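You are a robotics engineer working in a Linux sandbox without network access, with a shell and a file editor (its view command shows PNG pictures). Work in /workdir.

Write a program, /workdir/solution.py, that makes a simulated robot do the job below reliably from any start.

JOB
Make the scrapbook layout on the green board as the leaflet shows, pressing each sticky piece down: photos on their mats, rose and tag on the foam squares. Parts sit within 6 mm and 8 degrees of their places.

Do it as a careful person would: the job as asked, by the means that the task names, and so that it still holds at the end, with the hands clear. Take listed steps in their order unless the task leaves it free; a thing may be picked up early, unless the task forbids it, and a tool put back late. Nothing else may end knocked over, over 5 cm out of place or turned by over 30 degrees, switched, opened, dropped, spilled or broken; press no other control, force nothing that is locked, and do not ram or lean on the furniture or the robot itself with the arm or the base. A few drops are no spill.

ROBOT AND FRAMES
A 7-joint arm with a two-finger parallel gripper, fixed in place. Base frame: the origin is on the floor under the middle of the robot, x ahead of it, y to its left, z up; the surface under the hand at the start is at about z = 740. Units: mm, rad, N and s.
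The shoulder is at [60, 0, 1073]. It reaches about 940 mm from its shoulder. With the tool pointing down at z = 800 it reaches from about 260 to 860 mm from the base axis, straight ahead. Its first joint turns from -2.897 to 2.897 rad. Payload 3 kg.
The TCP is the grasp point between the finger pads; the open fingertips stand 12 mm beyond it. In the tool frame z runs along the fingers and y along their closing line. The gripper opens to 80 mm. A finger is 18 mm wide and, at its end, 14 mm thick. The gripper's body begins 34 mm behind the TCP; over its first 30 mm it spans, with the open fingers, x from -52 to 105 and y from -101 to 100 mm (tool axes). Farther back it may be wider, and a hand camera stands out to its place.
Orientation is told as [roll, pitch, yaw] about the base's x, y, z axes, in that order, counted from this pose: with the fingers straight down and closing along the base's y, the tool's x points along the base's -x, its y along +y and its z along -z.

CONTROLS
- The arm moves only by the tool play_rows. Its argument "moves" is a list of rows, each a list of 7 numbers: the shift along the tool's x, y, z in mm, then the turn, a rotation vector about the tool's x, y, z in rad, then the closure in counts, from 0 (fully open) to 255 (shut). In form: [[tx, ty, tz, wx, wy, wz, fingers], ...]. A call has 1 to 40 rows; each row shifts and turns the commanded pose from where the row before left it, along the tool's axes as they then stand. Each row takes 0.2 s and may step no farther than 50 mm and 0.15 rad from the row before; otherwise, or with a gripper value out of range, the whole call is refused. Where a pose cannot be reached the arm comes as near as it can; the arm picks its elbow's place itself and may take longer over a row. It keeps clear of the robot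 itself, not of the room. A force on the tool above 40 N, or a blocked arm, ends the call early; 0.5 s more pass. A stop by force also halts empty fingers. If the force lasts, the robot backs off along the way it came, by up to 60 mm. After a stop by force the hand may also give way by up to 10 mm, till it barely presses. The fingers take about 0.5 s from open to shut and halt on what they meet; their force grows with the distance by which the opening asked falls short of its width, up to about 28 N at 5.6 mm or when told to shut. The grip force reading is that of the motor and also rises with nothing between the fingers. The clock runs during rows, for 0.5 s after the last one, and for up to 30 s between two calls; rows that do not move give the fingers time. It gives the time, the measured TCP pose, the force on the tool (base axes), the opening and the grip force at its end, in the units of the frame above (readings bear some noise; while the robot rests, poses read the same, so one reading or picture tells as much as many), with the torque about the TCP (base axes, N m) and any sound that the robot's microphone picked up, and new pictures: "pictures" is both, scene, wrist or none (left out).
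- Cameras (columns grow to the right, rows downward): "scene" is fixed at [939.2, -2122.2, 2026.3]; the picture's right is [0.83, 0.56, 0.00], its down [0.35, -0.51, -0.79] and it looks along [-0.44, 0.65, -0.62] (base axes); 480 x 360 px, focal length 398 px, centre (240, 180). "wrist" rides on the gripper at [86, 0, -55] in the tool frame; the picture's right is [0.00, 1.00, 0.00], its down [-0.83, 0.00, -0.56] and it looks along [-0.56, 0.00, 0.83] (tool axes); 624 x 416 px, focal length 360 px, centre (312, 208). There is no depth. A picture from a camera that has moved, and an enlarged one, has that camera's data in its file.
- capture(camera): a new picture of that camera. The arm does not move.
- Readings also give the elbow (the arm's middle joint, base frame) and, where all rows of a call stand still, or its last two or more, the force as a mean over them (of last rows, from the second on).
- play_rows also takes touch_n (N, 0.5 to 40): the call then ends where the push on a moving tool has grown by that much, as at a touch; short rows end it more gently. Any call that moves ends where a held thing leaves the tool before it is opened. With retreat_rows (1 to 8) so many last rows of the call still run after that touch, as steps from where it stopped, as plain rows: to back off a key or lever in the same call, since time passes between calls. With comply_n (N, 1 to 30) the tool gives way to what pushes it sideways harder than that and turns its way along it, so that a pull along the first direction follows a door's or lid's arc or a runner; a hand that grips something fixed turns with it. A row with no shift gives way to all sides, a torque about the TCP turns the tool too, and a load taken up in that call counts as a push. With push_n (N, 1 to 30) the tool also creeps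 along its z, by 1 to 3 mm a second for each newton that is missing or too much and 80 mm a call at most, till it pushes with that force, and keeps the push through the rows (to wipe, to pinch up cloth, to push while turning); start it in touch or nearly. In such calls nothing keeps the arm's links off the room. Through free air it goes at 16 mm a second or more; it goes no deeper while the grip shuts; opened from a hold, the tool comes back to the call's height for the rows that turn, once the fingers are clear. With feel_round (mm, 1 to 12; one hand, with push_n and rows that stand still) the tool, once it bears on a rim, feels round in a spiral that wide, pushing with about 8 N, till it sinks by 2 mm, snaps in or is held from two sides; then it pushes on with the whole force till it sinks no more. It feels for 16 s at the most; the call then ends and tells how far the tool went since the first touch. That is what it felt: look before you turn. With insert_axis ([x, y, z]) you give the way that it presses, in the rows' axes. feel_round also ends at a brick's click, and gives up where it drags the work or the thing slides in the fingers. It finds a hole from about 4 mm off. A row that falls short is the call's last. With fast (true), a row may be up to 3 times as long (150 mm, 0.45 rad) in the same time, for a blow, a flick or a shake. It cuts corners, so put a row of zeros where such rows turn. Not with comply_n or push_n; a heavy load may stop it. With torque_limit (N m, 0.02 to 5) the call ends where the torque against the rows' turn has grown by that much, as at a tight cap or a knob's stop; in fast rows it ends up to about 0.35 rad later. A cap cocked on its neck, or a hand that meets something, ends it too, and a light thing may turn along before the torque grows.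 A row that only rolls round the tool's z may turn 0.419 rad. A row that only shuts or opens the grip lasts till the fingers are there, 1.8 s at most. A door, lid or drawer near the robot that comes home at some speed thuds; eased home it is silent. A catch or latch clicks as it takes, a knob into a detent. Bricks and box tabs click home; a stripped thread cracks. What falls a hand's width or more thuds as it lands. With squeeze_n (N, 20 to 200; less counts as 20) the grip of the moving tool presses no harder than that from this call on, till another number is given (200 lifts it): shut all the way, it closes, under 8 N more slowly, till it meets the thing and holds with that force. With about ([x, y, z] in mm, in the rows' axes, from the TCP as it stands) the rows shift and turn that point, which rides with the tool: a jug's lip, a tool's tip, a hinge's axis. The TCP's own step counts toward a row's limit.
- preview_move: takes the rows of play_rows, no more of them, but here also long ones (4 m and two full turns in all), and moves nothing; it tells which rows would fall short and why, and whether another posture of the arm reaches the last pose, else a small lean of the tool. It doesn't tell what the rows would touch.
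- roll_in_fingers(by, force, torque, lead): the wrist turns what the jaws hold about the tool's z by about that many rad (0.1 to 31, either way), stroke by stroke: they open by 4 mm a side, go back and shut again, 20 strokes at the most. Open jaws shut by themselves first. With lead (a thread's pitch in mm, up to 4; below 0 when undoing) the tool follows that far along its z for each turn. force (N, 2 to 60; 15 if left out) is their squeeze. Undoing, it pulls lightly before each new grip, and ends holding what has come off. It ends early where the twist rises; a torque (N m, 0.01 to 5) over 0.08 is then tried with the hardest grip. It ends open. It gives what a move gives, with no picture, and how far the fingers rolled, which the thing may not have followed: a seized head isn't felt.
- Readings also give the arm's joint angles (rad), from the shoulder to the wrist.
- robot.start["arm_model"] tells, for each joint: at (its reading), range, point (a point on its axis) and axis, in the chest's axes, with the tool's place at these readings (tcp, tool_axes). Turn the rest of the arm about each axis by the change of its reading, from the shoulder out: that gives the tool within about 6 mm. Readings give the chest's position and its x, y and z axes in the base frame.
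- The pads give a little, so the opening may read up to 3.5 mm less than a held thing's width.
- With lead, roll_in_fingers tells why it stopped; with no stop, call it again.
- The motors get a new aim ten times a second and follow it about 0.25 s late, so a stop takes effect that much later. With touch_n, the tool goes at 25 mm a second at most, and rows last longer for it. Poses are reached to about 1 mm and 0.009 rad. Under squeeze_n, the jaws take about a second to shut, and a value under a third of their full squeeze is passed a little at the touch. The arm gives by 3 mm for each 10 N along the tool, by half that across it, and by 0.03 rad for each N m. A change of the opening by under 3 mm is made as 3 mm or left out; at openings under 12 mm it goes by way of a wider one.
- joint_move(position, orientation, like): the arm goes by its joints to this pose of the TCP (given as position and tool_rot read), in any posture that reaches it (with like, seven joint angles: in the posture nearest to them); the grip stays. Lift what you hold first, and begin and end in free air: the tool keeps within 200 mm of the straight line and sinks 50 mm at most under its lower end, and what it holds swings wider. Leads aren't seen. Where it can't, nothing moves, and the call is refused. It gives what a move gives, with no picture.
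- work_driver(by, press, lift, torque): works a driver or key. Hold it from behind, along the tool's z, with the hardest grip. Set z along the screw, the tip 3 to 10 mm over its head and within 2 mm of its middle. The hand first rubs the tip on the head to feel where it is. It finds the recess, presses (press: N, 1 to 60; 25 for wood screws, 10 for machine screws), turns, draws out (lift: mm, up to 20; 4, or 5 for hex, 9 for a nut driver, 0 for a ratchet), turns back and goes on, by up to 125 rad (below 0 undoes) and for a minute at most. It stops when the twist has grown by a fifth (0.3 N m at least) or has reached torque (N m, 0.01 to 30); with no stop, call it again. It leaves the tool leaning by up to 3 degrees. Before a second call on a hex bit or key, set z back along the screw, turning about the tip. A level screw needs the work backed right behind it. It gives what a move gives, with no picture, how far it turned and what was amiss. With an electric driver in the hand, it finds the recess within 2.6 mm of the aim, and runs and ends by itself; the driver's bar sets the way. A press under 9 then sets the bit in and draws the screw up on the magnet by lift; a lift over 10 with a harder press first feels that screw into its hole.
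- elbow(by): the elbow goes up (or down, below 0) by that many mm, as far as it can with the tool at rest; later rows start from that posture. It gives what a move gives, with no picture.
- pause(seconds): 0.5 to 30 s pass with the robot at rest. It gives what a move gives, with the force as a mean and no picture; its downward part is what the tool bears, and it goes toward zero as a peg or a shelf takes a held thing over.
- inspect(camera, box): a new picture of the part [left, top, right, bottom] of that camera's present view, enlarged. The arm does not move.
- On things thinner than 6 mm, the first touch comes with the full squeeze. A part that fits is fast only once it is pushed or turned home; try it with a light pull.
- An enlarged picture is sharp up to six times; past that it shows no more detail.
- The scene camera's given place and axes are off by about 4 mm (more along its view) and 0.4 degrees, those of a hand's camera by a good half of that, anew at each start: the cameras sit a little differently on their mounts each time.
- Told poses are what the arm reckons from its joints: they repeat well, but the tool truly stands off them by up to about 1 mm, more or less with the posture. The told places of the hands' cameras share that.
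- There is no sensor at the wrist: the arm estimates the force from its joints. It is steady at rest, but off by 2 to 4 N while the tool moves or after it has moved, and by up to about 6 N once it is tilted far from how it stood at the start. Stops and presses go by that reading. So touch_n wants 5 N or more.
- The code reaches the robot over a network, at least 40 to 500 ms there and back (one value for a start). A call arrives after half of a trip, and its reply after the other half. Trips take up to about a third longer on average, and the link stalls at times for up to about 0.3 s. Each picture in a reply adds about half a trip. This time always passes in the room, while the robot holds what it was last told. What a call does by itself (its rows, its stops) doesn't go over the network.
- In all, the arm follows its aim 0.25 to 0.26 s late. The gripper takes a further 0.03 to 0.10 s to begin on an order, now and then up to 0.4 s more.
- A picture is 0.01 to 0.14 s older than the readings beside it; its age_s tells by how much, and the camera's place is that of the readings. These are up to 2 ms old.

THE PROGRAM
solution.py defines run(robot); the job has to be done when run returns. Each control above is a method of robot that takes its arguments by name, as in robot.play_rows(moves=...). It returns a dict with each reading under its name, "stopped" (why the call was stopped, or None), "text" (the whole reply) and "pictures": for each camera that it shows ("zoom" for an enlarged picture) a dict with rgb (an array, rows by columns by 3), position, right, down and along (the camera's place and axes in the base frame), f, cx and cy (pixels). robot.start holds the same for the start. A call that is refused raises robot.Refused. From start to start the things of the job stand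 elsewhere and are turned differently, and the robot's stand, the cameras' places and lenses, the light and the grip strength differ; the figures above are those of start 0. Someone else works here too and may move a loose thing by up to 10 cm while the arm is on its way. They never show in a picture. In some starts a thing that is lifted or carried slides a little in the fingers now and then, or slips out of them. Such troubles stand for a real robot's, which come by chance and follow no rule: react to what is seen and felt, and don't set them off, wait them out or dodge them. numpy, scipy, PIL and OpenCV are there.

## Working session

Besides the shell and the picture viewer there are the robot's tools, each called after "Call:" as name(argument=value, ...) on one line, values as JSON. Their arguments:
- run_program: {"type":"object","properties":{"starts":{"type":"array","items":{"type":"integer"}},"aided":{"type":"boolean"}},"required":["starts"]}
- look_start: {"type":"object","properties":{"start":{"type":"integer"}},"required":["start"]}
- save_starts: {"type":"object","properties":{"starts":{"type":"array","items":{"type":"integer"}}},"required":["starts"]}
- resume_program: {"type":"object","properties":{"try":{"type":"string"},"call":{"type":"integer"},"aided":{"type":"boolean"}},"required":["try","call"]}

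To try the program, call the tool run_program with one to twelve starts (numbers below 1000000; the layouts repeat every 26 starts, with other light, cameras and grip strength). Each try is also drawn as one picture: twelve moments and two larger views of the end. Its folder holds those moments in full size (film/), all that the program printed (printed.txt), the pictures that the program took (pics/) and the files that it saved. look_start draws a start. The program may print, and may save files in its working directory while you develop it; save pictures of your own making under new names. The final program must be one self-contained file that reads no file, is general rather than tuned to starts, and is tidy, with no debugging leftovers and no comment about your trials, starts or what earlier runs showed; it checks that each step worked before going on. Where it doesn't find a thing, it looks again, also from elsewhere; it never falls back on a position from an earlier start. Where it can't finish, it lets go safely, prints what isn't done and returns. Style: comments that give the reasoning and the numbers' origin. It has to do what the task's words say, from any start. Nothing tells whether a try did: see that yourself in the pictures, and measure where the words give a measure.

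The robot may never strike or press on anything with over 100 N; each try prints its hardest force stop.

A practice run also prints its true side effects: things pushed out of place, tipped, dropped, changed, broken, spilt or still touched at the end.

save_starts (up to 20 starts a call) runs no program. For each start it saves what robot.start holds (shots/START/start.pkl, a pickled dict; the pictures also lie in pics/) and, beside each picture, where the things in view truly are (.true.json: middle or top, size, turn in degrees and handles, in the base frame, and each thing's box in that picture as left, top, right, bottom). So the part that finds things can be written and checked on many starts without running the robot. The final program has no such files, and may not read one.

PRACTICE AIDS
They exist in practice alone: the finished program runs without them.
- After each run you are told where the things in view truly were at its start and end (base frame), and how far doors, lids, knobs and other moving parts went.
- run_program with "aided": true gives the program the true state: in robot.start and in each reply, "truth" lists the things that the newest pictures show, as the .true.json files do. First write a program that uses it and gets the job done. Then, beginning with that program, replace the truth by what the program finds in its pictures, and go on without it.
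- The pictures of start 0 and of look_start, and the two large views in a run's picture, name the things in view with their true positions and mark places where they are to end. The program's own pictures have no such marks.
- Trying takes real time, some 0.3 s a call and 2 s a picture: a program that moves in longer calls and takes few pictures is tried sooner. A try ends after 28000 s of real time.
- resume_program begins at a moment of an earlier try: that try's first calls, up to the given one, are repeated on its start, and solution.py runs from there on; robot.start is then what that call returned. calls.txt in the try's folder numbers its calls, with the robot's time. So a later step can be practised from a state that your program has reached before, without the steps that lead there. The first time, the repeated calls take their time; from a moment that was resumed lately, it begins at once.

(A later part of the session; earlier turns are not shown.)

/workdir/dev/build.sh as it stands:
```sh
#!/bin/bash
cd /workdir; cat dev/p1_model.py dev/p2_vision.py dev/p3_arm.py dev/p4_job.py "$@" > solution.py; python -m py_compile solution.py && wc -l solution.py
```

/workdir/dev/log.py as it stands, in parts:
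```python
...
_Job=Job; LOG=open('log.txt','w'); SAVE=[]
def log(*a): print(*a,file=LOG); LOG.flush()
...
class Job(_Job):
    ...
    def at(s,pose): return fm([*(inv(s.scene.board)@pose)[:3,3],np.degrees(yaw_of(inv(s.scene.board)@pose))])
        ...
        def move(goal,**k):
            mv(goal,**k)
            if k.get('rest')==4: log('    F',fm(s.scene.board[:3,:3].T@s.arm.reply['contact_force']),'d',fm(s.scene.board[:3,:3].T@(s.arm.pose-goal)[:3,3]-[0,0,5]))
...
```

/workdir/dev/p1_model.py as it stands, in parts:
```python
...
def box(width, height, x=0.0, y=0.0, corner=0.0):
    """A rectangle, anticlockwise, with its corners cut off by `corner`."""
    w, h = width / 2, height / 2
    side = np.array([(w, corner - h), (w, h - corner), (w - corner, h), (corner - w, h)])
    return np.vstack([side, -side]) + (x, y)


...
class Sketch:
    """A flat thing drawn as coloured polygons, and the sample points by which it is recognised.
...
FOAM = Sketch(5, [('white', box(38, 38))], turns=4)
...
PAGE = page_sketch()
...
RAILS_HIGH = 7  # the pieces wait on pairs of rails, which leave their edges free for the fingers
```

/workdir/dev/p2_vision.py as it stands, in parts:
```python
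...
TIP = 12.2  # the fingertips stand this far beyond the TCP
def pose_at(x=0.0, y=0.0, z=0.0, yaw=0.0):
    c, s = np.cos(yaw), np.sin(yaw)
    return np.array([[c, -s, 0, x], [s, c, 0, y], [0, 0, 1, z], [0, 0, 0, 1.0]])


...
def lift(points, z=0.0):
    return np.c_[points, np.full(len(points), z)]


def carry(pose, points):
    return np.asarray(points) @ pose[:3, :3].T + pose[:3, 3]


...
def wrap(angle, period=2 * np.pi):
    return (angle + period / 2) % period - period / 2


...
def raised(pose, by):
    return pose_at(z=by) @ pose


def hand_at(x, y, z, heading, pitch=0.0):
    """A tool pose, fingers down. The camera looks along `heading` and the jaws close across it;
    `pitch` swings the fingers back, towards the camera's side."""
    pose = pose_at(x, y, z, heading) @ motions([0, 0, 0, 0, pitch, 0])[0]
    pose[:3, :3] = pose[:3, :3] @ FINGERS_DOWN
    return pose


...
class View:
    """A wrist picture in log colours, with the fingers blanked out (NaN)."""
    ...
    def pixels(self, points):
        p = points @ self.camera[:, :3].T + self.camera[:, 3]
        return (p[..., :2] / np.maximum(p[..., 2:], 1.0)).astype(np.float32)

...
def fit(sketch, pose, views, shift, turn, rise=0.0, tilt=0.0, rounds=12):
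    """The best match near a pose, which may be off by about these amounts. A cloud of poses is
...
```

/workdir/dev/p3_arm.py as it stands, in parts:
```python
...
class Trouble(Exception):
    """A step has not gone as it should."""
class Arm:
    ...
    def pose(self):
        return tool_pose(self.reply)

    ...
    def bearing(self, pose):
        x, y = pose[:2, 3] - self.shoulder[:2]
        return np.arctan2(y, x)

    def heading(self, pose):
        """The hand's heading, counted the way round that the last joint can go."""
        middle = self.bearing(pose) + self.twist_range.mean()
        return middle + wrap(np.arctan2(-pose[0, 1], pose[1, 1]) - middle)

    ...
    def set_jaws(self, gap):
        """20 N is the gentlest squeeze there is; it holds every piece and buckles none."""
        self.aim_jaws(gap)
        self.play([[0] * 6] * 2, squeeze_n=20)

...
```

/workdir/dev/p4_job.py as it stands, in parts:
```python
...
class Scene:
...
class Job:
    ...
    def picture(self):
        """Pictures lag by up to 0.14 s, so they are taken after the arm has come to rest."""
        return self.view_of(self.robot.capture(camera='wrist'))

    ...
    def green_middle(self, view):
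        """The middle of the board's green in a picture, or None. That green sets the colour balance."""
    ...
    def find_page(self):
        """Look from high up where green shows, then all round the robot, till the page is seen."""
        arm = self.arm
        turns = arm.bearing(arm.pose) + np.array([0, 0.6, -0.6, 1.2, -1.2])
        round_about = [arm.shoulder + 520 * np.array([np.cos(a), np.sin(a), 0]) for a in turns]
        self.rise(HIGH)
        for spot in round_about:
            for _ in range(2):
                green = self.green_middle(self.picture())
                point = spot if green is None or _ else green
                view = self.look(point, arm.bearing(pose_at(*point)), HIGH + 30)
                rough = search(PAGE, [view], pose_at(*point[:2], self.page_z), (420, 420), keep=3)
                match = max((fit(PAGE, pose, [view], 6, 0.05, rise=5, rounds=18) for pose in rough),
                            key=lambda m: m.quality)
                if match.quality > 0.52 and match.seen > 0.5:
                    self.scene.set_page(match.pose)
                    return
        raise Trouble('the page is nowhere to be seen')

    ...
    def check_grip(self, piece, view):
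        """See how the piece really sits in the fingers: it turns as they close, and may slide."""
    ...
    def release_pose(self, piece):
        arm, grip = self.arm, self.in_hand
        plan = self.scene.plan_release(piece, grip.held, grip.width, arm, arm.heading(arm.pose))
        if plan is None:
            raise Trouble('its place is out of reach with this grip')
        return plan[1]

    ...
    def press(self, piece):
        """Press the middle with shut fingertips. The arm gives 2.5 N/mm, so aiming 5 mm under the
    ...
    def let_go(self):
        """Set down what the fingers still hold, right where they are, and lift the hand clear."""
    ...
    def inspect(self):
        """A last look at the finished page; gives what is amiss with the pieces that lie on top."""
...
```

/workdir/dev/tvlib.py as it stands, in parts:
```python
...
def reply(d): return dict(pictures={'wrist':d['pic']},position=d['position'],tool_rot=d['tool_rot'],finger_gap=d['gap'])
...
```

```bash
cd /workdir && sed -n 331,800p dev/p4_job.py; cat dev/log.py
```

```text
            other = fit(piece.sketch, pose, views, 2, 0.05, rise=2.5, tilt=0.12, rounds=20)
            lowest = carry(other.pose, lift(piece.sketch.outline, -piece.sketch.thick))[:, 2].min()
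            if other.quality > best.quality + 0.05 and lowest > self.scene.board[2, 3] - 1:
                return other
        return best

    def hunt(self, piece):
        """Search round where the piece last was, then the whole board and the table round it."""
        scene = self.scene
        for nearby in (True, False, False) if piece.pose is not None else (False, False):
            if nearby:
                middle = pose_at(*piece.pose[:2, 3], self.page_z, yaw_of(scene.board))
                views, reach = self.look_twice(middle, WIDE), (110, 110)
            else:
                middle, views, reach = scene.board, self.survey(), BOARD.size / 2 + 80
            rough = [pose for z in (0, RAILS_HIGH - PAGE.thick) for pose in
                     search(piece.sketch, views, raised(middle, z + piece.sketch.thick), reach, 6)]
            matches = sorted((self.settle(piece, pose, views) for pose in rough),
                             key=lambda m: -m.quality)
            tried = []
            for match in matches:
                if match.quality < 0.45 or len(tried) == 3:
                    break
                if all(apart(match.pose, pose) > 10 for pose in tried):
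                    tried.append(match.pose)
                    close = self.look_twice(match.pose, CLOSE)
                    match = self.settle(piece, match.pose, close, free=True)
                    if self.believes(piece, match, close):
                        piece.pose, piece.astray = match.pose, False
                        self.track_page(close[-1])
                        return
        raise Trouble('not found')

    def locate(self, piece):
        """Look at the piece from close by, each time before it is touched."""
        scene = self.scene
        if piece.pose is not None and not piece.astray:
            laid = scene.miss(piece)[0] < 20
            tool = self.arm.pose if laid else scene.plan_grasp(piece, self.arm).tool
            view = self.look(piece.pose[:3, 3], self.arm.heading(tool), CLOSE)
            match = fit(piece.sketch, piece.pose, [view], 3, 0.07)
            if self.believes(piece, match, [view]) and apart(match.pose, piece.pose) < 6:
                piece.pose = match.pose
                if laid and not self.track_page(view):
                    self.refind_page()
                    self.hunt(piece)
                return
        self.hunt(piece)

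    # --- Handling --------------------------------------------------------------------------------

    def holds(self, width):
        """Foam squashes to about 0.7 of its width; empty jaws shut."""
        return 0.5 * width < self.arm.gap < width + 5

    def carry_to(self, piece, tool, **options):
        """Move the held piece, and keep track of it so that it can be found if it slips out."""
        arrived = self.arm.attempt(tool, **options)
        piece.pose = self.arm.pose @ self.in_hand.held
        if not (arrived and self.holds(self.in_hand.width)):
            raise Trouble(self.arm.reply['stopped'] or 'it slipped out')

    def carrying_height(self, piece, tool):
        """The pose lifted to where piece and fingers pass 8 mm over everything. That is low, so a
        piece that slips out does not fall far."""
        underside = carry(tool @ self.in_hand.held, lift(piece.sketch.outline, -piece.sketch.thick))
        tips = carry(tool, lift(tip_prints(0, self.in_hand.width), TIP))
        return raised(tool, self.scene.summit(piece) + 8 - np.r_[underside, tips][:, 2].min())

    def pick(self, piece):
        arm, scene = self.arm, self.scene
        grasp = scene.plan_grasp(piece, arm)
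        piece.failed.append(grasp.key)
        tips_z = grasp.tool[2, 3] - TIP
        above = max(scene.summit(None) + 6 - tips_z, 8)
        if abs(arm.heading(grasp.tool) - arm.heading(arm.pose)) > 0.3:
            arm.move(raised(grasp.tool, CLOSE - TIP), rest=0)
        arm.aim_jaws(grasp.opening)
        arm.move(raised(grasp.tool, above), step=25)
        if grasp.by_feel:
            # A piece that lies flat offers 2 mm of edge, so the floor is felt for. The fingers then
            # close just clear of it, as they would drag the page otherwise.
            touch = arm.feel(raised(grasp.tool, -5))
            if touch is None or touch[2, 3] > grasp.tool[2, 3] + grasp.bite - 0.3:
                raise Trouble('the fingers did not get down beside it')
            arm.ease(raised(grasp.tool, touch[2, 3] + 0.3 - grasp.tool[2, 3]))
        else:
            arm.move(grasp.tool, step=4, touch_n=8)
            if abs(arm.pose[2, 3] - grasp.tool[2, 3]) > 0.5:
                arm.ease(grasp.tool)
        arm.set_jaws(0)
        self.in_hand = SimpleNamespace(piece=piece, held=inv(arm.pose) @ piece.pose, width=grasp.width)
        if not self.holds(grasp.width):
            raise Trouble('the fingers missed it')
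        self.carry_to(piece, self.carrying_height(piece, arm.pose), step=8)
        piece.failed.remove(grasp.key)

    def check_grip(self, piece, view):
        """See how the piece really sits in the fingers: it turns as they close, and may slide."""
        match = fit(piece.sketch, piece.pose, [view], 3, 0.08)
        loose = fit(piece.sketch, match.pose, [view], 4, 0.08, rise=3, tilt=0.15, rounds=20)
        if loose.edge > match.edge + 0.1:
            match = loose
        if match.edge > 0.45:
            piece.pose = match.pose
            self.in_hand.held = inv(view.tool) @ match.pose

    def release_pose(self, piece):
        arm, grip = self.arm, self.in_hand
        plan = self.scene.plan_release(piece, grip.held, grip.width, arm, arm.heading(arm.pose))
        if plan is None:
            raise Trouble('its place is out of reach with this grip')
        return plan[1]

    def place(self, piece):
        """Carry the piece over its place. One picture shows both it and the page's print, so the
        camera's remaining error cancels."""
        for _ in range(3):
            self.carry_to(piece, self.carrying_height(piece, self.release_pose(piece)), step=25)
            view = self.picture()
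            self.check_grip(piece, view)
            if self.track_page(view):
                break
            self.refind_page()
        tool = self.release_pose(piece)
        self.carry_to(piece, raised(tool, 6), step=8)
        self.carry_to(piece, tool, step=3)
        self.arm.set_jaws(self.in_hand.width + 6)
        piece.pose, self.in_hand = self.scene.rests(piece, piece.pose)[0], None

    def press(self, piece):
        """Press the middle with shut fingertips. The arm gives 2.5 N/mm, so aiming 5 mm under the
        top makes about 12 N. The force and the height under load show that the piece is there."""
        arm = self.arm
        top = hand_at(*piece.pose[:3, 3], arm.heading(arm.pose))
        top = raised(top, TIP)
        arm.set_jaws(0)
        arm.move(raised(top, 6), step=25)
        idle = arm.reply['contact_force'][2]
        arm.move(raised(top, -5), step=2.5, rest=4)
        force, high = arm.reply['contact_force'][2] - idle, arm.pose[2, 3] - top[2, 3]
        arm.move(raised(top, 12), step=5, rest=0)
        if abs(force) < 7 or not -2.5 < high < 1.5:
            raise Trouble(f'the press read {force:.0f} N at {high:+.1f} mm from its top')
        piece.stuck = inv(self.scene.page) @ piece.pose

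    def let_go(self):
        """Set down what the fingers still hold, right where they are, and lift the hand clear."""
        arm, grip = self.arm, self.in_hand
        self.in_hand = None
        if grip and arm.gap > 10:
            piece = grip.piece
            piece.pose = arm.pose @ grip.held
            points = np.r_[carry(piece.pose, lift(piece.sketch.rim, -piece.sketch.thick)),
                           carry(arm.pose, lift(tip_prints(0, grip.width + 6), TIP))]
            fall = (points[:, 2] - self.scene.height(points, piece)).min() - 1.5
            if fall > 0:
                arm.attempt(raised(arm.pose, -fall), step=4, touch_n=6)
            arm.set_jaws(max(arm.gap, grip.width) + 6)
        lack = self.page_z + CLOSE - arm.pose[2, 3]
        if lack > 0:
            arm.attempt(raised(arm.pose, lack), step=10)
        arm.set_jaws(80)

    def lay(self, piece):
        """Look, and do what the piece needs next, till it is pressed down on its place. Nothing
        sticks before the press, so up to then a piece can be taken up again."""
        trouble = 'it would not stay on its place'
        for done in range(TRIES):
            try:
                self.locate(piece)
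                # Well within the 6 mm and 8 degrees asked; less strict once it has proved awkward.
                off, askew = self.scene.miss(piece)
                if max(off / 3.3, askew / 4.5) < (1 if done < 4 else 1.4):
                    self.press(piece)
                    return
                self.pick(piece)
                self.place(piece)
            except Trouble as error:
                trouble, piece.astray = str(error), True
                self.let_go()
                if trouble == 'not found':
                    break
        raise Trouble(trouble)

    def inspect(self):
        """A last look at the finished page; gives what is amiss with the pieces that lie on top."""
        scene = self.scene
        self.arm.aim_jaws(80)
        views = self.look_twice(scene.page @ pose_at(35, -25), WIDE + 25)
        self.track_page(views[-1])
        faults = []
        for piece in scene.pieces:
            if piece.stuck is not None and all(p.support is not piece for p in scene.pieces):
                match = fit(piece.sketch, piece.pose, views, 3, 0.06)
                piece.pose = match.pose
                off, askew = scene.miss(piece)
                if match.quality < 0.45 or off > 6 or askew > 8:
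                    faults.append(f'{piece.name}: not seen on its place in the last look')
        return faults

    def work(self):
        """Do the job; gives a list of what is not done."""
        for last_try in (False, False, True):
            try:
                self.find_page()
                self.calibrate()
                break
            except Trouble:
                if last_try:
                    raise
        self.take_stock()
        faults = []
        for piece in self.scene.pieces:
            try:
                if piece.support and piece.support.stuck is None:
                    raise Trouble(f'the {piece.support.name} is not down')
                self.lay(piece)
            except Trouble as error:
                faults.append(f'{piece.name}: {error}')
        return faults + self.inspect()


def run(robot):
    job = Job(robot)
    try:
        faults = job.work()
    except (Trouble, robot.Refused) as error:
        faults = [f'stopped: {error}']
        faults += [piece.name for piece in job.scene.pieces if piece.stuck is None]
    job.let_go()
    print('Not done: ' + '; '.join(faults) if faults else 'All pieces are pressed down on their places.')


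# ---- development wrapper: logs against the truth, never decides by it ----
import pickle, time, traceback
TN={'red mat':'red photo mat','grey mat':'grey photo mat','letter P':'letter p tile','letter A':'letter a tile','letter R':'letter r tile','letter K':'letter k tile','left foam square':'large foam square','right foam square':'large foam square','tag':'journaling tag','rose':'chipboard rose'}
DROP=0.0
_Job=Job; LOG=open('log.txt','w'); SAVE=[]
def log(*a): print(*a,file=LOG); LOG.flush()
def fm(a): return '['+' '.join('%.1f'%v for v in a)+']'
class Job(_Job):
    truth=[]; rng=np.random.default_rng()
    def view_of(s,reply):
        v=_Job.view_of(s,reply); s.truth=reply.get('truth',[])
        r={k:x for k,x in {**s.arm.reply,**reply}.items() if k in('position','tool_rot','finger_gap','truth','time_s')}
        pic=dict(reply['pictures']['wrist']); pic['png']=cv2.imencode('.png',pic.pop('rgb'))[1]; r['pic']=pic
        v.n=len(SAVE); SAVE.append(dict(kind='view',reply=r,tint=s.tint,mount=s.mount_error)); return v
    def state(s):
        sc=s.scene; return dict(page=sc.page,board=sc.board,rails=[(k.size,p) for k,p in sc.rails],pieces=[(p.pose,p.stuck) for p in sc.pieces])
    def vs(s,name,pose,sk):
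        c=[t for t in s.truth if t['name']==TN.get(name,name) and 'yaw' in t]
        if not c: return 'no truth'
        mid=carry(pose,(0,0,-sk.thick/2)); t=min(c,key=lambda t:norm(mid-t['centre']))
        return 'err %s yaw %.1f tilt %.0f/%s'%(fm(s.scene.board[:3,:3].T@(mid-t['centre'])),np.degrees(wrap(yaw_of(pose)-np.radians(t['yaw']),2*np.pi/sk.turns)),np.degrees(tilt_of(pose)),t['tilt'])
    def at(s,pose): return fm([*(inv(s.scene.board)@pose)[:3,3],np.degrees(yaw_of(inv(s.scene.board)@pose))])
    def find_page(s):
        _Job.find_page(s); log('page',fm(s.scene.page[:3,3]),np.degrees(yaw_of(s.scene.page)).round(1),'tint',s.tint.round(2),'t',s.arm.reply['time_s'])
    def calibrate(s):
        _Job.calibrate(s); log('cal z %.1f'%s.page_z,fm(s.mount_error),s.vs('facing page',s.scene.page,PAGE))
    def take_stock(s):
        _Job.take_stock(s); log('stock',[(p.name,None if p.pose is None else s.at(p.pose)) for p in s.scene.pieces])
    def believes(s,piece,m,views):
        b=_Job.believes(s,piece,m,views); log('  see',piece.name,b,'q %.2f c %.2f e %.2f s %.2f'%(m.quality,m.colour,m.edge,m.seen),s.at(m.pose),s.vs(piece.name,m.pose,piece.sketch),'v',[v.n for v in views])
        SAVE.append(dict(kind='believes',piece=piece.name,pose=m.pose,views=[v.n for v in views],state=s.state())); return b
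    def hunt(s,piece):
        log('  HUNT',piece.name); SAVE.append(dict(kind='hunt',piece=piece.name,state=s.state())); _Job.hunt(s,piece)
    def track_page(s,view):
        b=_Job.track_page(s,view); m=Match(PAGE,s.scene.page,[copy.copy(view).blank(s.scene.bodies())]); log('    page',b,'e %.2f s %.2f'%(m.edge,m.seen),s.at(s.scene.page),s.vs('facing page',s.scene.page,PAGE)); return b
    def check_grip(s,piece,view):
        p0=piece.pose; _Job.check_grip(s,piece,view); m=Match(piece.sketch,piece.pose,[view]); e=inv(p0)@piece.pose
        log('    grip e %.2f gap %.1f'%(m.edge,s.arm.gap),'slid',fm([*e[:3,3],np.degrees(yaw_of(e)),np.degrees(tilt_of(e))]),s.vs(piece.name,piece.pose,piece.sketch),'v',view.n)
        SAVE.append(dict(kind='grip',piece=piece.name,pose=p0,views=[view.n],state=s.state()))
    def pick(s,piece):
        g=s.scene.plan_grasp(piece,s.arm); log('  pick',g.key,'bite %.1f w %.1f open %.1f feel %s lean %.2f'%(g.bite,g.width,g.opening,g.by_feel,tilt_of(g.tool)),'t',s.arm.reply['time_s'])
        try: _Job.pick(s,piece)
        except Trouble as e: log('  TROUBLE pick',e,'gap',s.arm.gap,'dz %.1f'%(s.arm.pose[2,3]-g.tool[2,3])); raise
    def place(s,piece):
        try:
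            if getattr(piece,'drops',0)<1 and s.rng.random()<DROP:
                piece.drops=1; a=s.arm.pose; b=s.carrying_height(piece,s.release_pose(piece)); t=s.rng.uniform(0.05,1.0)
                g=(b if t>0.5 else a).copy(); g[:3,3]=a[:3,3]+t*(b[:3,3]-a[:3,3]); g=g@motions([0,0,0,0,s.rng.normal()*0.1,s.rng.normal()*0.2])[0]; g=raised(g,4)
                if not s.arm.reaches(g): g=a
                s.carry_to(piece,g,step=25); s.arm.set_jaws(s.in_hand.width+8); log('  FORCED DROP at',s.at(piece.pose))
                s.arm.move(raised(s.arm.pose,15)); s.arm.set_jaws(0); piece.pose=pose_at(*s.rng.normal(size=2)*20)@piece.pose; raise Trouble('forced')
            _Job.place(s,piece)
        except Trouble as e: log('  TROUBLE place',e,'gap',s.arm.gap,s.at(piece.pose)); raise
    def press(s,piece):
        log('  press miss',fm(s.scene.miss(piece)),'t',s.arm.reply['time_s']); mv=s.arm.move
        def move(goal,**k):
            mv(goal,**k)
            if k.get('rest')==4: log('    F',fm(s.scene.board[:3,:3].T@s.arm.reply['contact_force']),'d',fm(s.scene.board[:3,:3].T@(s.arm.pose-goal)[:3,3]-[0,0,5]))
        s.arm.move=move
        try: _Job.press(s,piece)
        except Trouble as e: log('  TROUBLE press',e); raise
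        finally: del s.arm.move
    def lay(s,piece):
        log(piece.name); _Job.lay(s,piece)
_run=run
def run(robot):
    t0=time.process_time()
    try: _run(robot)
    except Exception: traceback.print_exc(); raise
    finally:
        log('cpu',time.process_time()-t0); pickle.dump(SAVE,open('save.pkl','wb'))
```

```bash
cd /workdir && grep -E "F \[|page |grip|TROUBLE|^[a-z]" runs/012_start101/log.txt | cut -c1-150 | head -120; ls runs/012_start101; cat runs/012_start101/printed.txt
```

```text
page [339.4 482.0 744.1] -45.1 tint [-0.08  0.01  0.03] t 3.1
cal z 748.1 [1.6 -0.4 -3.1] err [0.7 1.3 0.3] yaw -0.1 tilt 0/0
stock [('red mat', '[-325.2 -15.4 9.0 0.1]'), ('grey mat', '[-330.3 89.5 9.0 0.2]'), ('lake photo', '[-325.9 -110.8 9.0 0.4]'), ('azalea photo', '[-22
red mat
    grip e 0.70 gap 57.0 slid [-0.6 -0.1 -0.0 0.2 0.0] err [0.9 1.2 0.6] yaw -0.1 tilt 0/0 v 9
    page True e 0.94 s 0.15 [0.4 0.4 1.5 -0.1] err [1.1 1.7 0.3] yaw -0.2 tilt 0/0
    page True e 0.78 s 0.46 [0.3 0.6 1.5 -0.0] err [1.0 1.9 0.3] yaw -0.1 tilt 0/0
    F [1.4 -4.2 15.2] d [-0.4 0.4 -0.2]
grey mat
    grip e 0.78 gap 57.0 slid [0.3 -1.1 0.0 -0.2 0.0] err [0.8 0.6 0.1] yaw -0.6 tilt 0/1 v 15
    page True e 0.86 s 0.15 [0.2 0.3 1.5 -0.1] err [0.2 0.9 0.3] yaw -0.2 tilt 0/0
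  TROUBLE place stopped in row 3: the held thing left the tool; the commanded pose is now the measured one gap 0.0 [5.8 -45.2 11.8 -0.1]
    page True e 0.80 s 0.44 [0.0 0.5 1.5 -0.0] err [0.0 1.1 0.3] yaw -0.2 tilt 0/0
    F [1.6 -3.5 10.8] d [0.1 0.2 -0.3]
lake photo
    grip e 0.88 gap 49.1 slid [0.3 0.3 0.0 -0.4 0.0] err [0.6 0.9 0.6] yaw -0.5 tilt 0/0 v 25
    page True e 0.87 s 0.15 [0.7 0.9 1.5 -0.1] err [0.7 1.5 0.3] yaw -0.2 tilt 0/0
    page True e 0.79 s 0.38 [0.6 0.8 1.5 0.0] err [0.5 1.3 0.3] yaw -0.1 tilt 0/0
    F [0.5 -2.9 12.5] d [-0.3 0.1 -0.5]
azalea photo
    grip e 0.85 gap 49.1 slid [0.8 0.1 0.0 -0.3 0.0] err [0.7 1.8 0.9] yaw -0.6 tilt 0/0 v 31
    page True e 0.87 s 0.14 [0.2 0.9 1.5 -0.1] err [0.1 1.5 0.3] yaw -0.2 tilt 0/0
    page True e 0.81 s 0.40 [-0.2 1.0 1.5 -0.0] err [-0.2 1.5 0.3] yaw -0.1 tilt 0/0
    F [0.6 -2.9 10.9] d [-0.5 -0.1 -0.3]
leaf sprig
    grip e 0.81 gap 43.8 slid [-0.1 -0.4 0.0 0.4 0.0] err [-0.5 0.8 0.5] yaw 1.2 tilt 0/0 v 37
    page True e 0.88 s 0.15 [-0.2 1.0 1.5 -0.0] err [0.5 0.9 0.3] yaw -0.1 tilt 0/0
    page True e 0.78 s 0.33 [0.1 1.1 1.5 0.1] err [0.8 0.9 0.3] yaw -0.1 tilt 0/0
    F [1.8 -2.3 11.0] d [0.1 0.3 -0.2]
letter P
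    grip e 0.84 gap 29.7 slid [-1.1 0.0 -0.0 -0.6 0.0] err [0.3 0.6 0.1] yaw -0.9 tilt 0/0 v 43
    page True e 0.86 s 0.24 [-0.5 1.2 1.5 -0.0] err [0.2 1.1 0.3] yaw -0.1 tilt 0/0
    page True e 0.86 s 0.40 [-0.2 1.2 1.5 0.0] err [0.5 1.1 0.3] yaw -0.1 tilt 0/0
    F [1.9 -3.0 10.3] d [0.1 -0.2 -0.0]
letter A
    grip e 0.86 gap 35.0 slid [0.3 0.7 0.0 0.4 0.0] err [0.8 1.3 -0.0] yaw 0.6 tilt 0/0 v 49
    page True e 0.87 s 0.23 [-0.4 1.6 1.5 -0.0] err [0.3 1.5 0.3] yaw -0.1 tilt 0/0
    page True e 0.87 s 0.37 [-0.4 1.4 1.5 0.0] err [0.3 1.3 0.3] yaw -0.1 tilt 0/0
    F [1.9 -2.2 11.3] d [-0.1 0.4 -0.1]
letter R
    grip e 0.81 gap 40.9 slid [-0.4 0.1 0.0 1.2 0.0] err [0.5 0.9 0.7] yaw 0.9 tilt 0/0 v 55
    page True e 0.93 s 0.22 [-0.2 1.5 1.5 0.2] err [0.5 1.4 0.3] yaw 0.1 tilt 0/0
    page True e 0.91 s 0.33 [-0.3 1.4 1.5 0.1] err [0.4 1.3 0.3] yaw -0.0 tilt 0/0
    F [1.1 -3.5 11.8] d [-0.8 0.6 -0.1]
letter K
    grip e 0.84 gap 33.0 slid [0.3 0.0 0.0 0.5 0.0] err [0.5 -0.4 0.4] yaw 0.5 tilt 0/0 v 61
    page True e 0.89 s 0.14 [-0.3 2.0 1.5 0.1] err [0.4 1.8 0.3] yaw -0.0 tilt 0/0
    page True e 0.90 s 0.21 [-0.4 1.9 1.5 0.3] err [0.2 1.7 0.3] yaw 0.2 tilt 0/0
    F [0.7 -0.4 10.9] d [0.1 0.5 -0.0]
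left foam square
    grip e 0.72 gap 27.5 slid [-0.9 0.2 0.0 -1.1 0.0] err [-0.5 1.8 0.6] yaw -0.7 tilt 0/0 v 67
    page True e 0.92 s 0.11 [-0.5 1.9 1.5 0.1] err [0.9 1.1 0.3] yaw -0.1 tilt 0/0
    page True e 0.93 s 0.19 [-0.8 2.1 1.5 0.2] err [0.6 1.2 0.3] yaw 0.1 tilt 0/0
    F [2.8 -5.2 12.9] d [0.0 0.7 0.1]
right foam square
  TROUBLE place stopped in row 6: the held thing left the tool; the commanded pose is now the measured one gap 0.0 [122.2 -44.5 22.1 -0.2]
    page True e 0.92 s 0.13 [-0.3 2.6 1.5 0.2] err [0.4 1.1 0.3] yaw 0.1 tilt 0/0
    grip e 0.67 gap 27.5 slid [-4.9 2.2 -1.9 -1.5 36.8] err [3.4 7.8 -0.5] yaw -1.2 tilt 37/0 v 79
    page True e 0.94 s 0.05 [-0.5 2.3 1.5 -0.0] err [0.9 1.4 0.3] yaw -0.1 tilt 0/0
    page True e 0.79 s 0.16 [-0.9 2.4 1.5 0.2] err [0.5 1.6 0.3] yaw 0.1 tilt 0/0
    grip e 0.75 gap 27.1 slid [-1.1 7.1 -4.6 -3.2 1.2] err [-1.7 8.2 -5.3] yaw -3.8 tilt 1/3 v 89
    page True e 0.93 s 0.06 [-0.7 2.8 1.5 -0.1] err [-0.0 1.3 0.3] yaw -0.2 tilt 0/0
    page True e 0.78 s 0.16 [-0.8 2.2 1.5 0.2] err [-0.1 0.7 0.3] yaw 0.1 tilt 0/0
    grip e 0.66 gap 27.1 slid [4.1 0.9 0.0 1.0 0.0] err [4.7 1.9 0.3] yaw 1.4 tilt 0/0 v 99
    page True e 0.95 s 0.06 [0.2 2.4 1.5 0.0] err [0.9 0.9 0.3] yaw -0.1 tilt 0/0
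    page True e 0.83 s 0.19 [-0.4 2.6 1.5 0.0] err [0.3 1.1 0.3] yaw -0.1 tilt 0/0
    F [1.3 -3.0 14.8] d [-0.1 0.6 -0.0]
tag
    grip e 0.84 gap 42.9 slid [0.0 -0.1 0.0 0.6 0.0] err [0.2 1.7 0.4] yaw -0.4 tilt 0/0 v 105
    page True e 0.92 s 0.03 [-0.2 3.2 1.5 -0.0] err [0.5 1.7 0.3] yaw -0.1 tilt 0/0
    page True e 0.83 s 0.14 [-0.5 2.8 1.5 0.2] err [0.2 1.2 0.3] yaw 0.1 tilt 0/0
    F [1.6 -2.8 11.0] d [-0.4 0.6 -0.3]
rose
    grip e 0.82 gap 55.7 slid [-5.1 0.2 -3.6 -0.2 1.0] err [-5.2 1.4 -2.7] yaw -0.2 tilt 1/0 v 111
    page True e 0.92 s 0.07 [-0.6 3.1 1.5 0.2] err [0.1 1.6 0.3] yaw 0.1 tilt 0/0
    page True e 0.91 s 0.17 [-1.0 2.9 1.5 0.4] err [-0.3 1.4 0.3] yaw 0.3 tilt 0/0
    grip e 0.73 gap 55.7 slid [-0.3 0.6 0.0 -0.1 0.0] err [-0.7 0.9 0.1] yaw 0.0 tilt 0/0 v 115
    page True e 0.85 s 0.07 [-0.7 3.5 1.5 0.2] err [-0.7 1.3 0.3] yaw 0.1 tilt 0/0
    page True e 0.94 s 0.17 [-1.0 3.4 1.5 0.2] err [-1.0 1.2 0.3] yaw 0.0 tilt 0/0
    F [1.8 -3.9 12.6] d [0.0 -0.0 -0.1]
    page True e 0.84 s 0.32 [-0.9 4.4 1.5 0.2] err [-0.2 1.4 0.3] yaw 0.1 tilt 0/0
cpu 31.865229966
calls.txt
film
film.png
log.txt
pics
printed.txt
save.pkl
solution.py
All pieces are pressed down on their places.
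```

```bash
cd /workdir && cat > dev/gl.py <<'EOF'
import sys,pickle,importlib.util,os
import numpy as np,cv2
src=''.join(open('/workdir/dev/'+f).read() for f in('p1_model.py','p2_vision.py','p3_arm.py','p4_job.py'))
exec(compile(src,'sol','exec'),globals())
TN={'red mat':'red photo mat','grey mat':'grey photo mat','letter P':'letter p tile','letter A':'letter a tile','letter R':'letter r tile','letter K':'letter k tile','left foam square':'large foam square','right foam square':'large foam square','tag':'journaling tag','rose':'chipboard rose'}
def load(run): return pickle.load(open(f'/workdir/runs/{run}/save.pkl','rb'))
def rgb_of(e): return cv2.imdecode(e['reply']['pic']['png'],1)
def view_of(e):
    r=dict(e['reply']); p=dict(r['pic']); p['rgb']=rgb_of(e); r['pictures']={'wrist':p}
    v=View(r,e['tint'],e['mount']); v.truth=r.get('truth',[]); v.rgb=p['rgb']; v.gap=r['finger_gap']; return v
def scene_of(st):
    s=Scene(); s.page,s.board=st['page'],st['board']
    s.rails=[(Sketch(RAILS_HIGH,[('kraft',box(*z))]),p) for z,p in st['rails']]
    for p,(a,b) in zip(s.pieces,st['pieces']): p.pose,p.stuck=a,b
    return s
def truth_pose(v,name,near,sk):
    c=[t for t in v.truth if t['name']==TN.get(name,name) and 'yaw' in t]
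    if not c: return None,None
    t=min(c,key=lambda t:norm(near[:3,3]-t['centre']))
    return raised(pose_at(*t['centre'],np.radians(t['yaw'])),sk.thick/2),t
def draw(v,sk,poses,size=330,centre=None,half=None):
    px=v.pixels(carry(poses[0][0],lift(sk.outline))); c=px.mean(0) if centre is None else centre; h=half or max(np.ptp(px,axis=0))*0.85
    k=size/(2*h); M=np.array([[k,0,-(c[0]-h)*k],[0,k,-(c[1]-h)*k]])
    im=cv2.warpAffine(v.rgb,M,(size,size),flags=cv2.INTER_CUBIC)
    for p,col in poses:
        if p is None: continue
        q=v.pixels(carry(p,lift(sk.outline)))*k+M[:,2]
        cv2.polylines(im,[np.round(q*16).astype(np.int32)],True,col,1,cv2.LINE_AA,4)
    return im
def sheet(ims,name,cols=4):
    while len(ims)%cols: ims.append(np.zeros_like(ims[0]))
    cv2.imwrite(name,np.vstack([np.hstack(ims[i:i+cols]) for i in range(0,len(ims),cols)])[...,::-1])
EOF
cat > dev/g1.py <<'EOF'
exec(open('/workdir/dev/gl.py').read())
S=load('012_start101'); ims=[]
for e in S:
    if e['kind']=='grip' and e['views'][0] in (67,79,89,99,111,115,105,43):
        v=view_of(S[e['views'][0]]); sc=scene_of(e['state']); p=[p for p in sc.pieces if p.name==e['piece']][0]
        ims.append(draw(v,p.sketch,[(e['pose'],(0,255,0)),(p.pose,(0,0,255))]))
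sheet(ims,'/workdir/g1.png')
EOF
python dev/g1.py
```

```text
(no output)
```

View /workdir/g1.png

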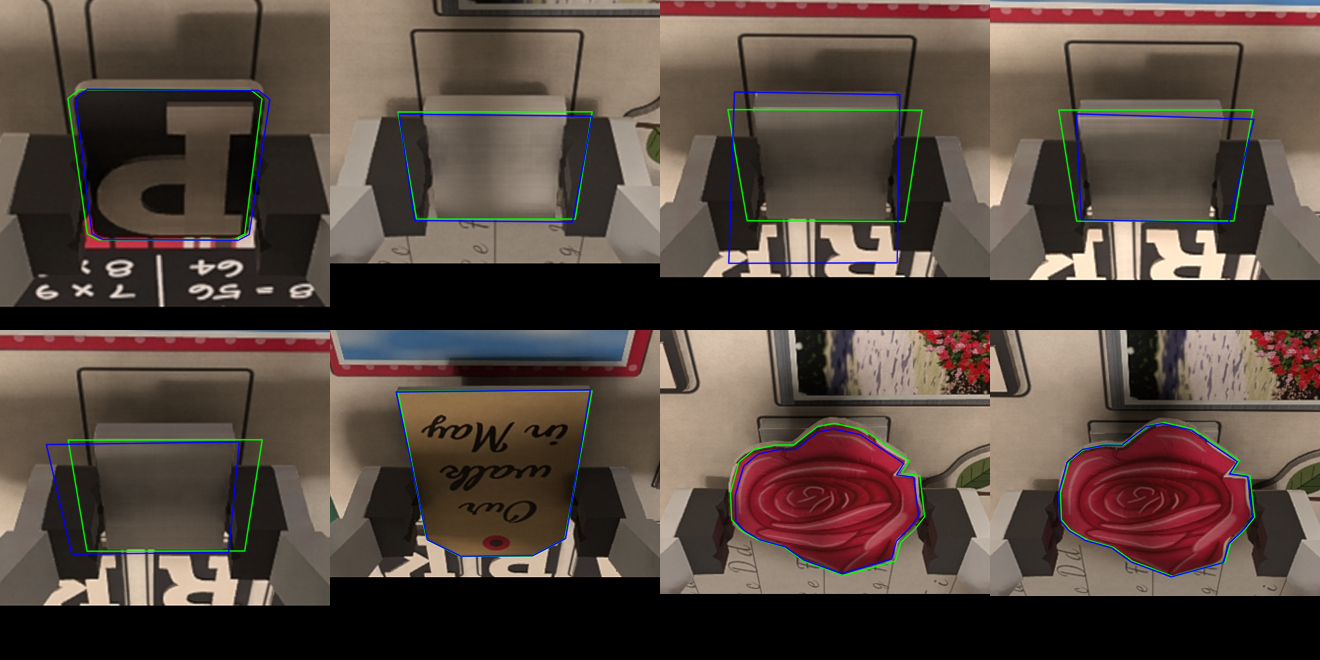

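```bash
cd /workdir && python - <<'EOF'
p='dev/p4_job.py'; s=open(p).read()
old=s[s.index("    def check_grip("):s.index("    def release_pose(")]
new='''    def check_grip(self, piece, view):
        """See how the piece really sits in the fingers: it turns as they close, and may slide.
        Foam is squashed out of shape there, so it is judged only once it lies."""
        match = fit(piece.sketch, piece.pose, [view], 3, 0.08)
        if match.edge > 0.45 and piece.sketch is not FOAM:
            piece.pose = match.pose
            self.in_hand.held = inv(view.tool) @ match.pose

'''
s=s.replace(old,new)
old=s[s.index("    def press("):s.index("    def let_go(")]
new='''    def press(self, piece):
        """Press the middle with shut fingertips. The arm gives 2.5 N/mm, so aiming 5 mm under the
        top makes about 12 N. The force and the height under load show that the piece is there."""
        arm = self.arm
        top = hand_at(*piece.pose[:3, 3], arm.heading(arm.pose))
        # As it gives, the arm also swings outward by 0.15 of that way, which would shove the page.
        slant = carry(pose_at(yaw=arm.bearing(top)), (0.15, 0, 1))

        def over(height):
            return pose_at(*height * slant) @ raised(top, TIP)

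        arm.set_jaws(0)
        arm.move(over(6), step=25)
        idle = arm.reply['contact_force'][2]
        arm.move(over(-5), step=2.5, rest=4)
        force, high = arm.reply['contact_force'][2] - idle, arm.pose[2, 3] - over(0)[2, 3]
        arm.move(over(12), step=5, rest=0)
        if abs(force) < 7 or not -2.5 < high < 1.5:
            raise Trouble(f'the press read {force:.0f} N at {high:+.1f} mm from its top')
        piece.stuck = inv(self.scene.page) @ piece.pose

'''
s=s.replace(old,new)
s=s.replace('''            for _ in range(2):
                green = self.green_middle(self.picture())
                point = spot if green is None or _ else green
''','''            for follow_green in (True, False):
                green = self.green_middle(self.picture())
                point = green if follow_green and green is not None else spot
''')
open(p,'w').write(s)
p='dev/log.py'; s=open(p).read()
s=s.replace('''    def lay(s,piece):''','''    def inspect(s):
        f=_Job.inspect(s); T={}
        for t in s.truth: T.setdefault(t['name'],[]).append(t)
        if 'facing page' in T:
            pg=T['facing page'][0]; P=pose_at(*pg['centre'],np.radians(pg['yaw'])); out=[]
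            for p in s.scene.pieces:
                c=[t for t in T.get(TN.get(p.name,p.name),[]) if 'yaw' in t]
                if not c: out.append(p.name[:6]+' unseen'); continue
                e=min(((carry(inv(P),t['centre'])[:2]-p.place,t) for t in c),key=lambda x:norm(x[0]))
                out.append('%s %.1f/%.0f'%(p.name.replace('letter ','')[:6],norm(e[0]),np.degrees(wrap(np.radians(e[1]['yaw']-pg['yaw']),2*np.pi/p.sketch.turns))))
            log('END',', '.join(out))
        log('PAGE',s.at(s.scene.page),'t',s.arm.reply['time_s']); return f
    def lay(s,piece):''')
open(p,'w').write(s)
EOF
cat > dev/sum.sh <<'EOF'
#!/bin/bash
for d in "$@"; do echo "== $d: $(cat $d/printed.txt | head -5 | cut -c1-300)"; grep -E "^cal|TROUBLE|FORCED|HUNT|^END|^PAGE|^cpu|page False" $d/log.txt | cut -c1-230 | sed 's/stopped in row [0-9]*: the held thing left the tool; the commanded pose is now the measured one/SLIP/'; done
EOF
chmod +x dev/sum.sh; dev/build.sh dev/log.py
```

```text
1182 solution.py
```

Call:
run_program(starts=[102,110,116,129], aided=true)

```text
start 102: the program ran to its end; ended at 430 s after 274 calls; force stops 0; side effects: none; picture: runs/013_start102/film.png
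truly, at the start (base frame, mm): grey photo mat middle [670.0, 530.0, 754.0], turned -90.0 degrees; azalea photo middle [670.0, 425.0, 754.0], turned -90.0 degrees; red photo mat middle [565.0, 525.0, 754.0], turned -90.0 degrees; lake photo middle [470.0, 525.0, 754.0], turned -90.0 degrees; large foam square middle [565.0, 415.0, 755.0], turned -90.0 degrees; large foam square middle [465.0, -15.0, 755.0], turned -90.0 degrees; chipboard rose middle [475.0, 420.0, 754.0], turned -90.0 degrees; journaling tag middle [490.0, -125.0, 754.0], turned -90.0 degrees; leaf sprig middle [560.0, -40.0, 754.0], turned -90.0 degrees; letter p tile middle [695.0, -135.0, 754.0], turned -90.0 degrees; letter a tile middle [695.0, 0.0, 754.0], turned -90.0 degrees; letter r tile middle [605.0, -135.0, 754.0], turned -90.0 degrees; letter k tile middle [695.0, -68.0, 754.0], turned -90.0 degrees
truly, at the end (base frame, mm): grey photo mat middle [536.0, 195.0, 748.0], turned -91.0 degrees; azalea photo middle [536.0, 195.0, 750.0], turned -90.0 degrees; red photo mat middle [499.0, 107.0, 748.0], turned -91.0 degrees; lake photo middle [499.0, 107.0, 750.0], turned -90.0 degrees; large foam square middle [566.0, 251.0, 750.0], turned -90.0 degrees; chipboard rose middle [566.0, 250.0, 753.0], turned -90.0 degrees; journaling tag middle [556.0, 106.0, 753.0], turned -90.0 degrees; leaf sprig middle [496.0, 263.0, 748.0], turned -91.0 degrees; letter p tile middle [624.0, 205.0, 749.0], turned -92.0 degrees; letter a tile middle [624.0, 162.0, 749.0], turned -91.0 degrees; letter r tile middle [623.0, 119.0, 749.0], turned -90.0 degrees; letter k tile middle [624.0, 76.0, 749.0], turned -91.0 degrees; facing page middle [581.0, 201.0, 747.0], turned -90.0 degrees; green project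 board middle [580.0, 200.0, 746.0], turned -90.0 degrees; scrapbook layout leaflet middle [885.0, 320.0, 873.0], turned -92.0 degrees
All pieces are pressed down on their places.

start 110: the program ran to its end; ended at 492 s after 274 calls; force stops 0; side effects: none; picture: runs/013_start110/film.png
truly, at the start (base frame, mm): large foam square middle [375.0, 283.0, 755.0], turned -45.0 degrees; journaling tag middle [470.0, 223.0, 754.0], turned -45.0 degrees; leaf sprig middle [460.0, 332.0, 754.0], turned -45.0 degrees; letter p tile middle [622.0, 361.0, 754.0], turned -45.0 degrees; letter a tile middle [527.0, 456.0, 754.0], turned -45.0 degrees; letter r tile middle [559.0, 297.0, 754.0], turned -45.0 degrees; letter k tile middle [575.0, 408.0, 754.0], turned -45.0 degrees; facing page middle [304.0, 516.0, 747.0], turned -45.0 degrees; green project board middle [304.0, 516.0, 746.0], turned -45.0 degrees
truly, at the end (base frame, mm): grey photo mat middle [275.0, 483.0, 748.0], turned -45.0 degrees; azalea photo middle [275.0, 483.0, 750.0], turned -45.0 degrees; red photo mat middle [314.0, 393.0, 748.0], turned -46.0 degrees; lake photo middle [313.0, 393.0, 750.0], turned -45.0 degrees; large foam square middle [257.0, 542.0, 750.0], turned -45.0 degrees; chipboard rose middle [258.0, 542.0, 754.0], turned -44.0 degrees; journaling tag middle [352.0, 433.0, 753.0], turned -44.0 degrees; leaf sprig middle [199.0, 501.0, 748.0], turned -46.0 degrees; letter p tile middle [332.0, 552.0, 749.0], turned -44.0 degrees; letter a tile middle [362.0, 521.0, 749.0], turned -46.0 degrees; letter r tile middle [392.0, 491.0, 749.0], turned -46.0 degrees; letter k tile middle [422.0, 460.0, 749.0], turned -45.0 degrees; facing page middle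 [304.0, 518.0, 747.0], turned -45.0 degrees; green project board middle [304.0, 516.0, 746.0], turned -45.0 degrees; scrapbook layout leaflet middle [551.0, 741.0, 873.0], turned -40.0 degrees
All pieces are pressed down on their places.

start 116: the program ran to its end; ended at 396 s after 275 calls; force stops 0; side effects: none; picture: runs/013_start116/film.png
truly, at the start (base frame, mm): grey photo mat middle [570.0, 430.0, 754.0], turned -90.0 degrees; azalea photo middle [570.0, 325.0, 754.0], turned -90.0 degrees; red photo mat middle [465.0, 425.0, 754.0], turned -90.0 degrees; lake photo middle [370.0, 425.0, 754.0], turned -90.0 degrees; large foam square middle [465.0, 315.0, 755.0], turned -90.0 degrees; chipboard rose middle [375.0, 320.0, 754.0], turned -90.0 degrees; journaling tag middle [390.0, -225.0, 754.0], turned -90.0 degrees; facing page middle [480.0, 100.0, 747.0], turned -90.0 degrees; green project board middle [480.0, 100.0, 746.0], turned -90.0 degrees
truly, at the end (base frame, mm): grey photo mat middle [436.0, 95.0, 748.0], turned -90.0 degrees; azalea photo middle [436.0, 95.0, 750.0], turned -90.0 degrees; red photo mat middle [398.0, 6.0, 748.0], turned -90.0 degrees; lake photo middle [398.0, 6.0, 750.0], turned -90.0 degrees; chipboard rose middle [465.0, 149.0, 753.0], turned -90.0 degrees; journaling tag middle [455.0, 7.0, 753.0], turned -90.0 degrees; leaf sprig middle [395.0, 163.0, 748.0], turned -91.0 degrees; letter p tile middle [524.0, 103.0, 749.0], turned -89.0 degrees; letter a tile middle [524.0, 61.0, 749.0], turned -91.0 degrees; letter r tile middle [524.0, 19.0, 749.0], turned -90.0 degrees; letter k tile middle [524.0, -25.0, 749.0], turned -89.0 degrees; facing page middle [481.0, 100.0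, 747.0], turned -90.0 degrees; green project board middle [480.0, 100.0, 746.0], turned -90.0 degrees; scrapbook layout leaflet middle [773.0, 211.0, 873.0], turned -95.0 degrees
All pieces are pressed down on their places.

start 129: the program ran to its end; ended at 415 s after 275 calls; force stops 0; side effects: none; picture: runs/013_start129/film.png
truly, at the start (base frame, mm): grey photo mat middle [170.0, 707.0, 754.0], turned -45.0 degrees; azalea photo middle [244.0, 633.0, 754.0], turned -45.0 degrees; red photo mat middle [99.0, 629.0, 754.0], turned -45.0 degrees; lake photo middle [32.0, 562.0, 754.0], turned -45.0 degrees; large foam square middle [410.0, 177.0, 755.0], turned -45.0 degrees; journaling tag middle [506.0, 117.0, 754.0], turned -45.0 degrees; leaf sprig middle [495.0, 226.0, 754.0], turned -45.0 degrees; letter p tile middle [658.0, 255.0, 754.0], turned -45.0 degrees; letter a tile middle [562.0, 350.0, 754.0], turned -45.0 degrees; letter r tile middle [594.0, 191.0, 754.0], turned -45.0 degrees; letter k tile middle [610.0, 302.0, 754.0], turned -45.0 degrees; facing page middle [339.0, 410.0, 747.0], turned -45.0 degrees; green project board middle [339.0, 410.0, 746.0], turned -45.0 degrees; scrapbook layout leaflet middle [571.0, 639.0, 873.0], turned -46.0 degrees
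truly, at the end (base frame, mm): grey photo mat middle [313.0, 375.0, 748.0], turned -45.0 degrees; azalea photo middle [313.0, 376.0, 750.0], turned -45.0 degrees; red photo mat middle [348.0, 288.0, 748.0], turned -45.0 degrees; lake photo middle [349.0, 287.0, 750.0], turned -45.0 degrees; large foam square middle [293.0, 434.0, 750.0], turned -45.0 degrees; chipboard rose middle [294.0, 434.0, 753.0], turned -45.0 degrees; journaling tag middle [389.0, 326.0, 753.0], turned -45.0 degrees; leaf sprig middle [237.0, 394.0, 748.0], turned -46.0 degrees; letter p tile middle [368.0, 444.0, 749.0], turned -45.0 degrees; letter a tile middle [398.0, 413.0, 749.0], turned -46.0 degrees; letter r tile middle [429.0, 385.0, 749.0], turned -45.0 degrees; letter k tile middle [460.0, 353.0, 749.0], turned -45.0 degrees; facing page middle [341.0, 411.0, 747.0], turned -45.0 degrees; green project board middle [339.0, 410.0, 746.0], turned -45.0 degrees; scrapbook layout leaflet middle [571.0, 639.0, 873.0], turned -46.0 degrees
All pieces are pressed down on their places.
```

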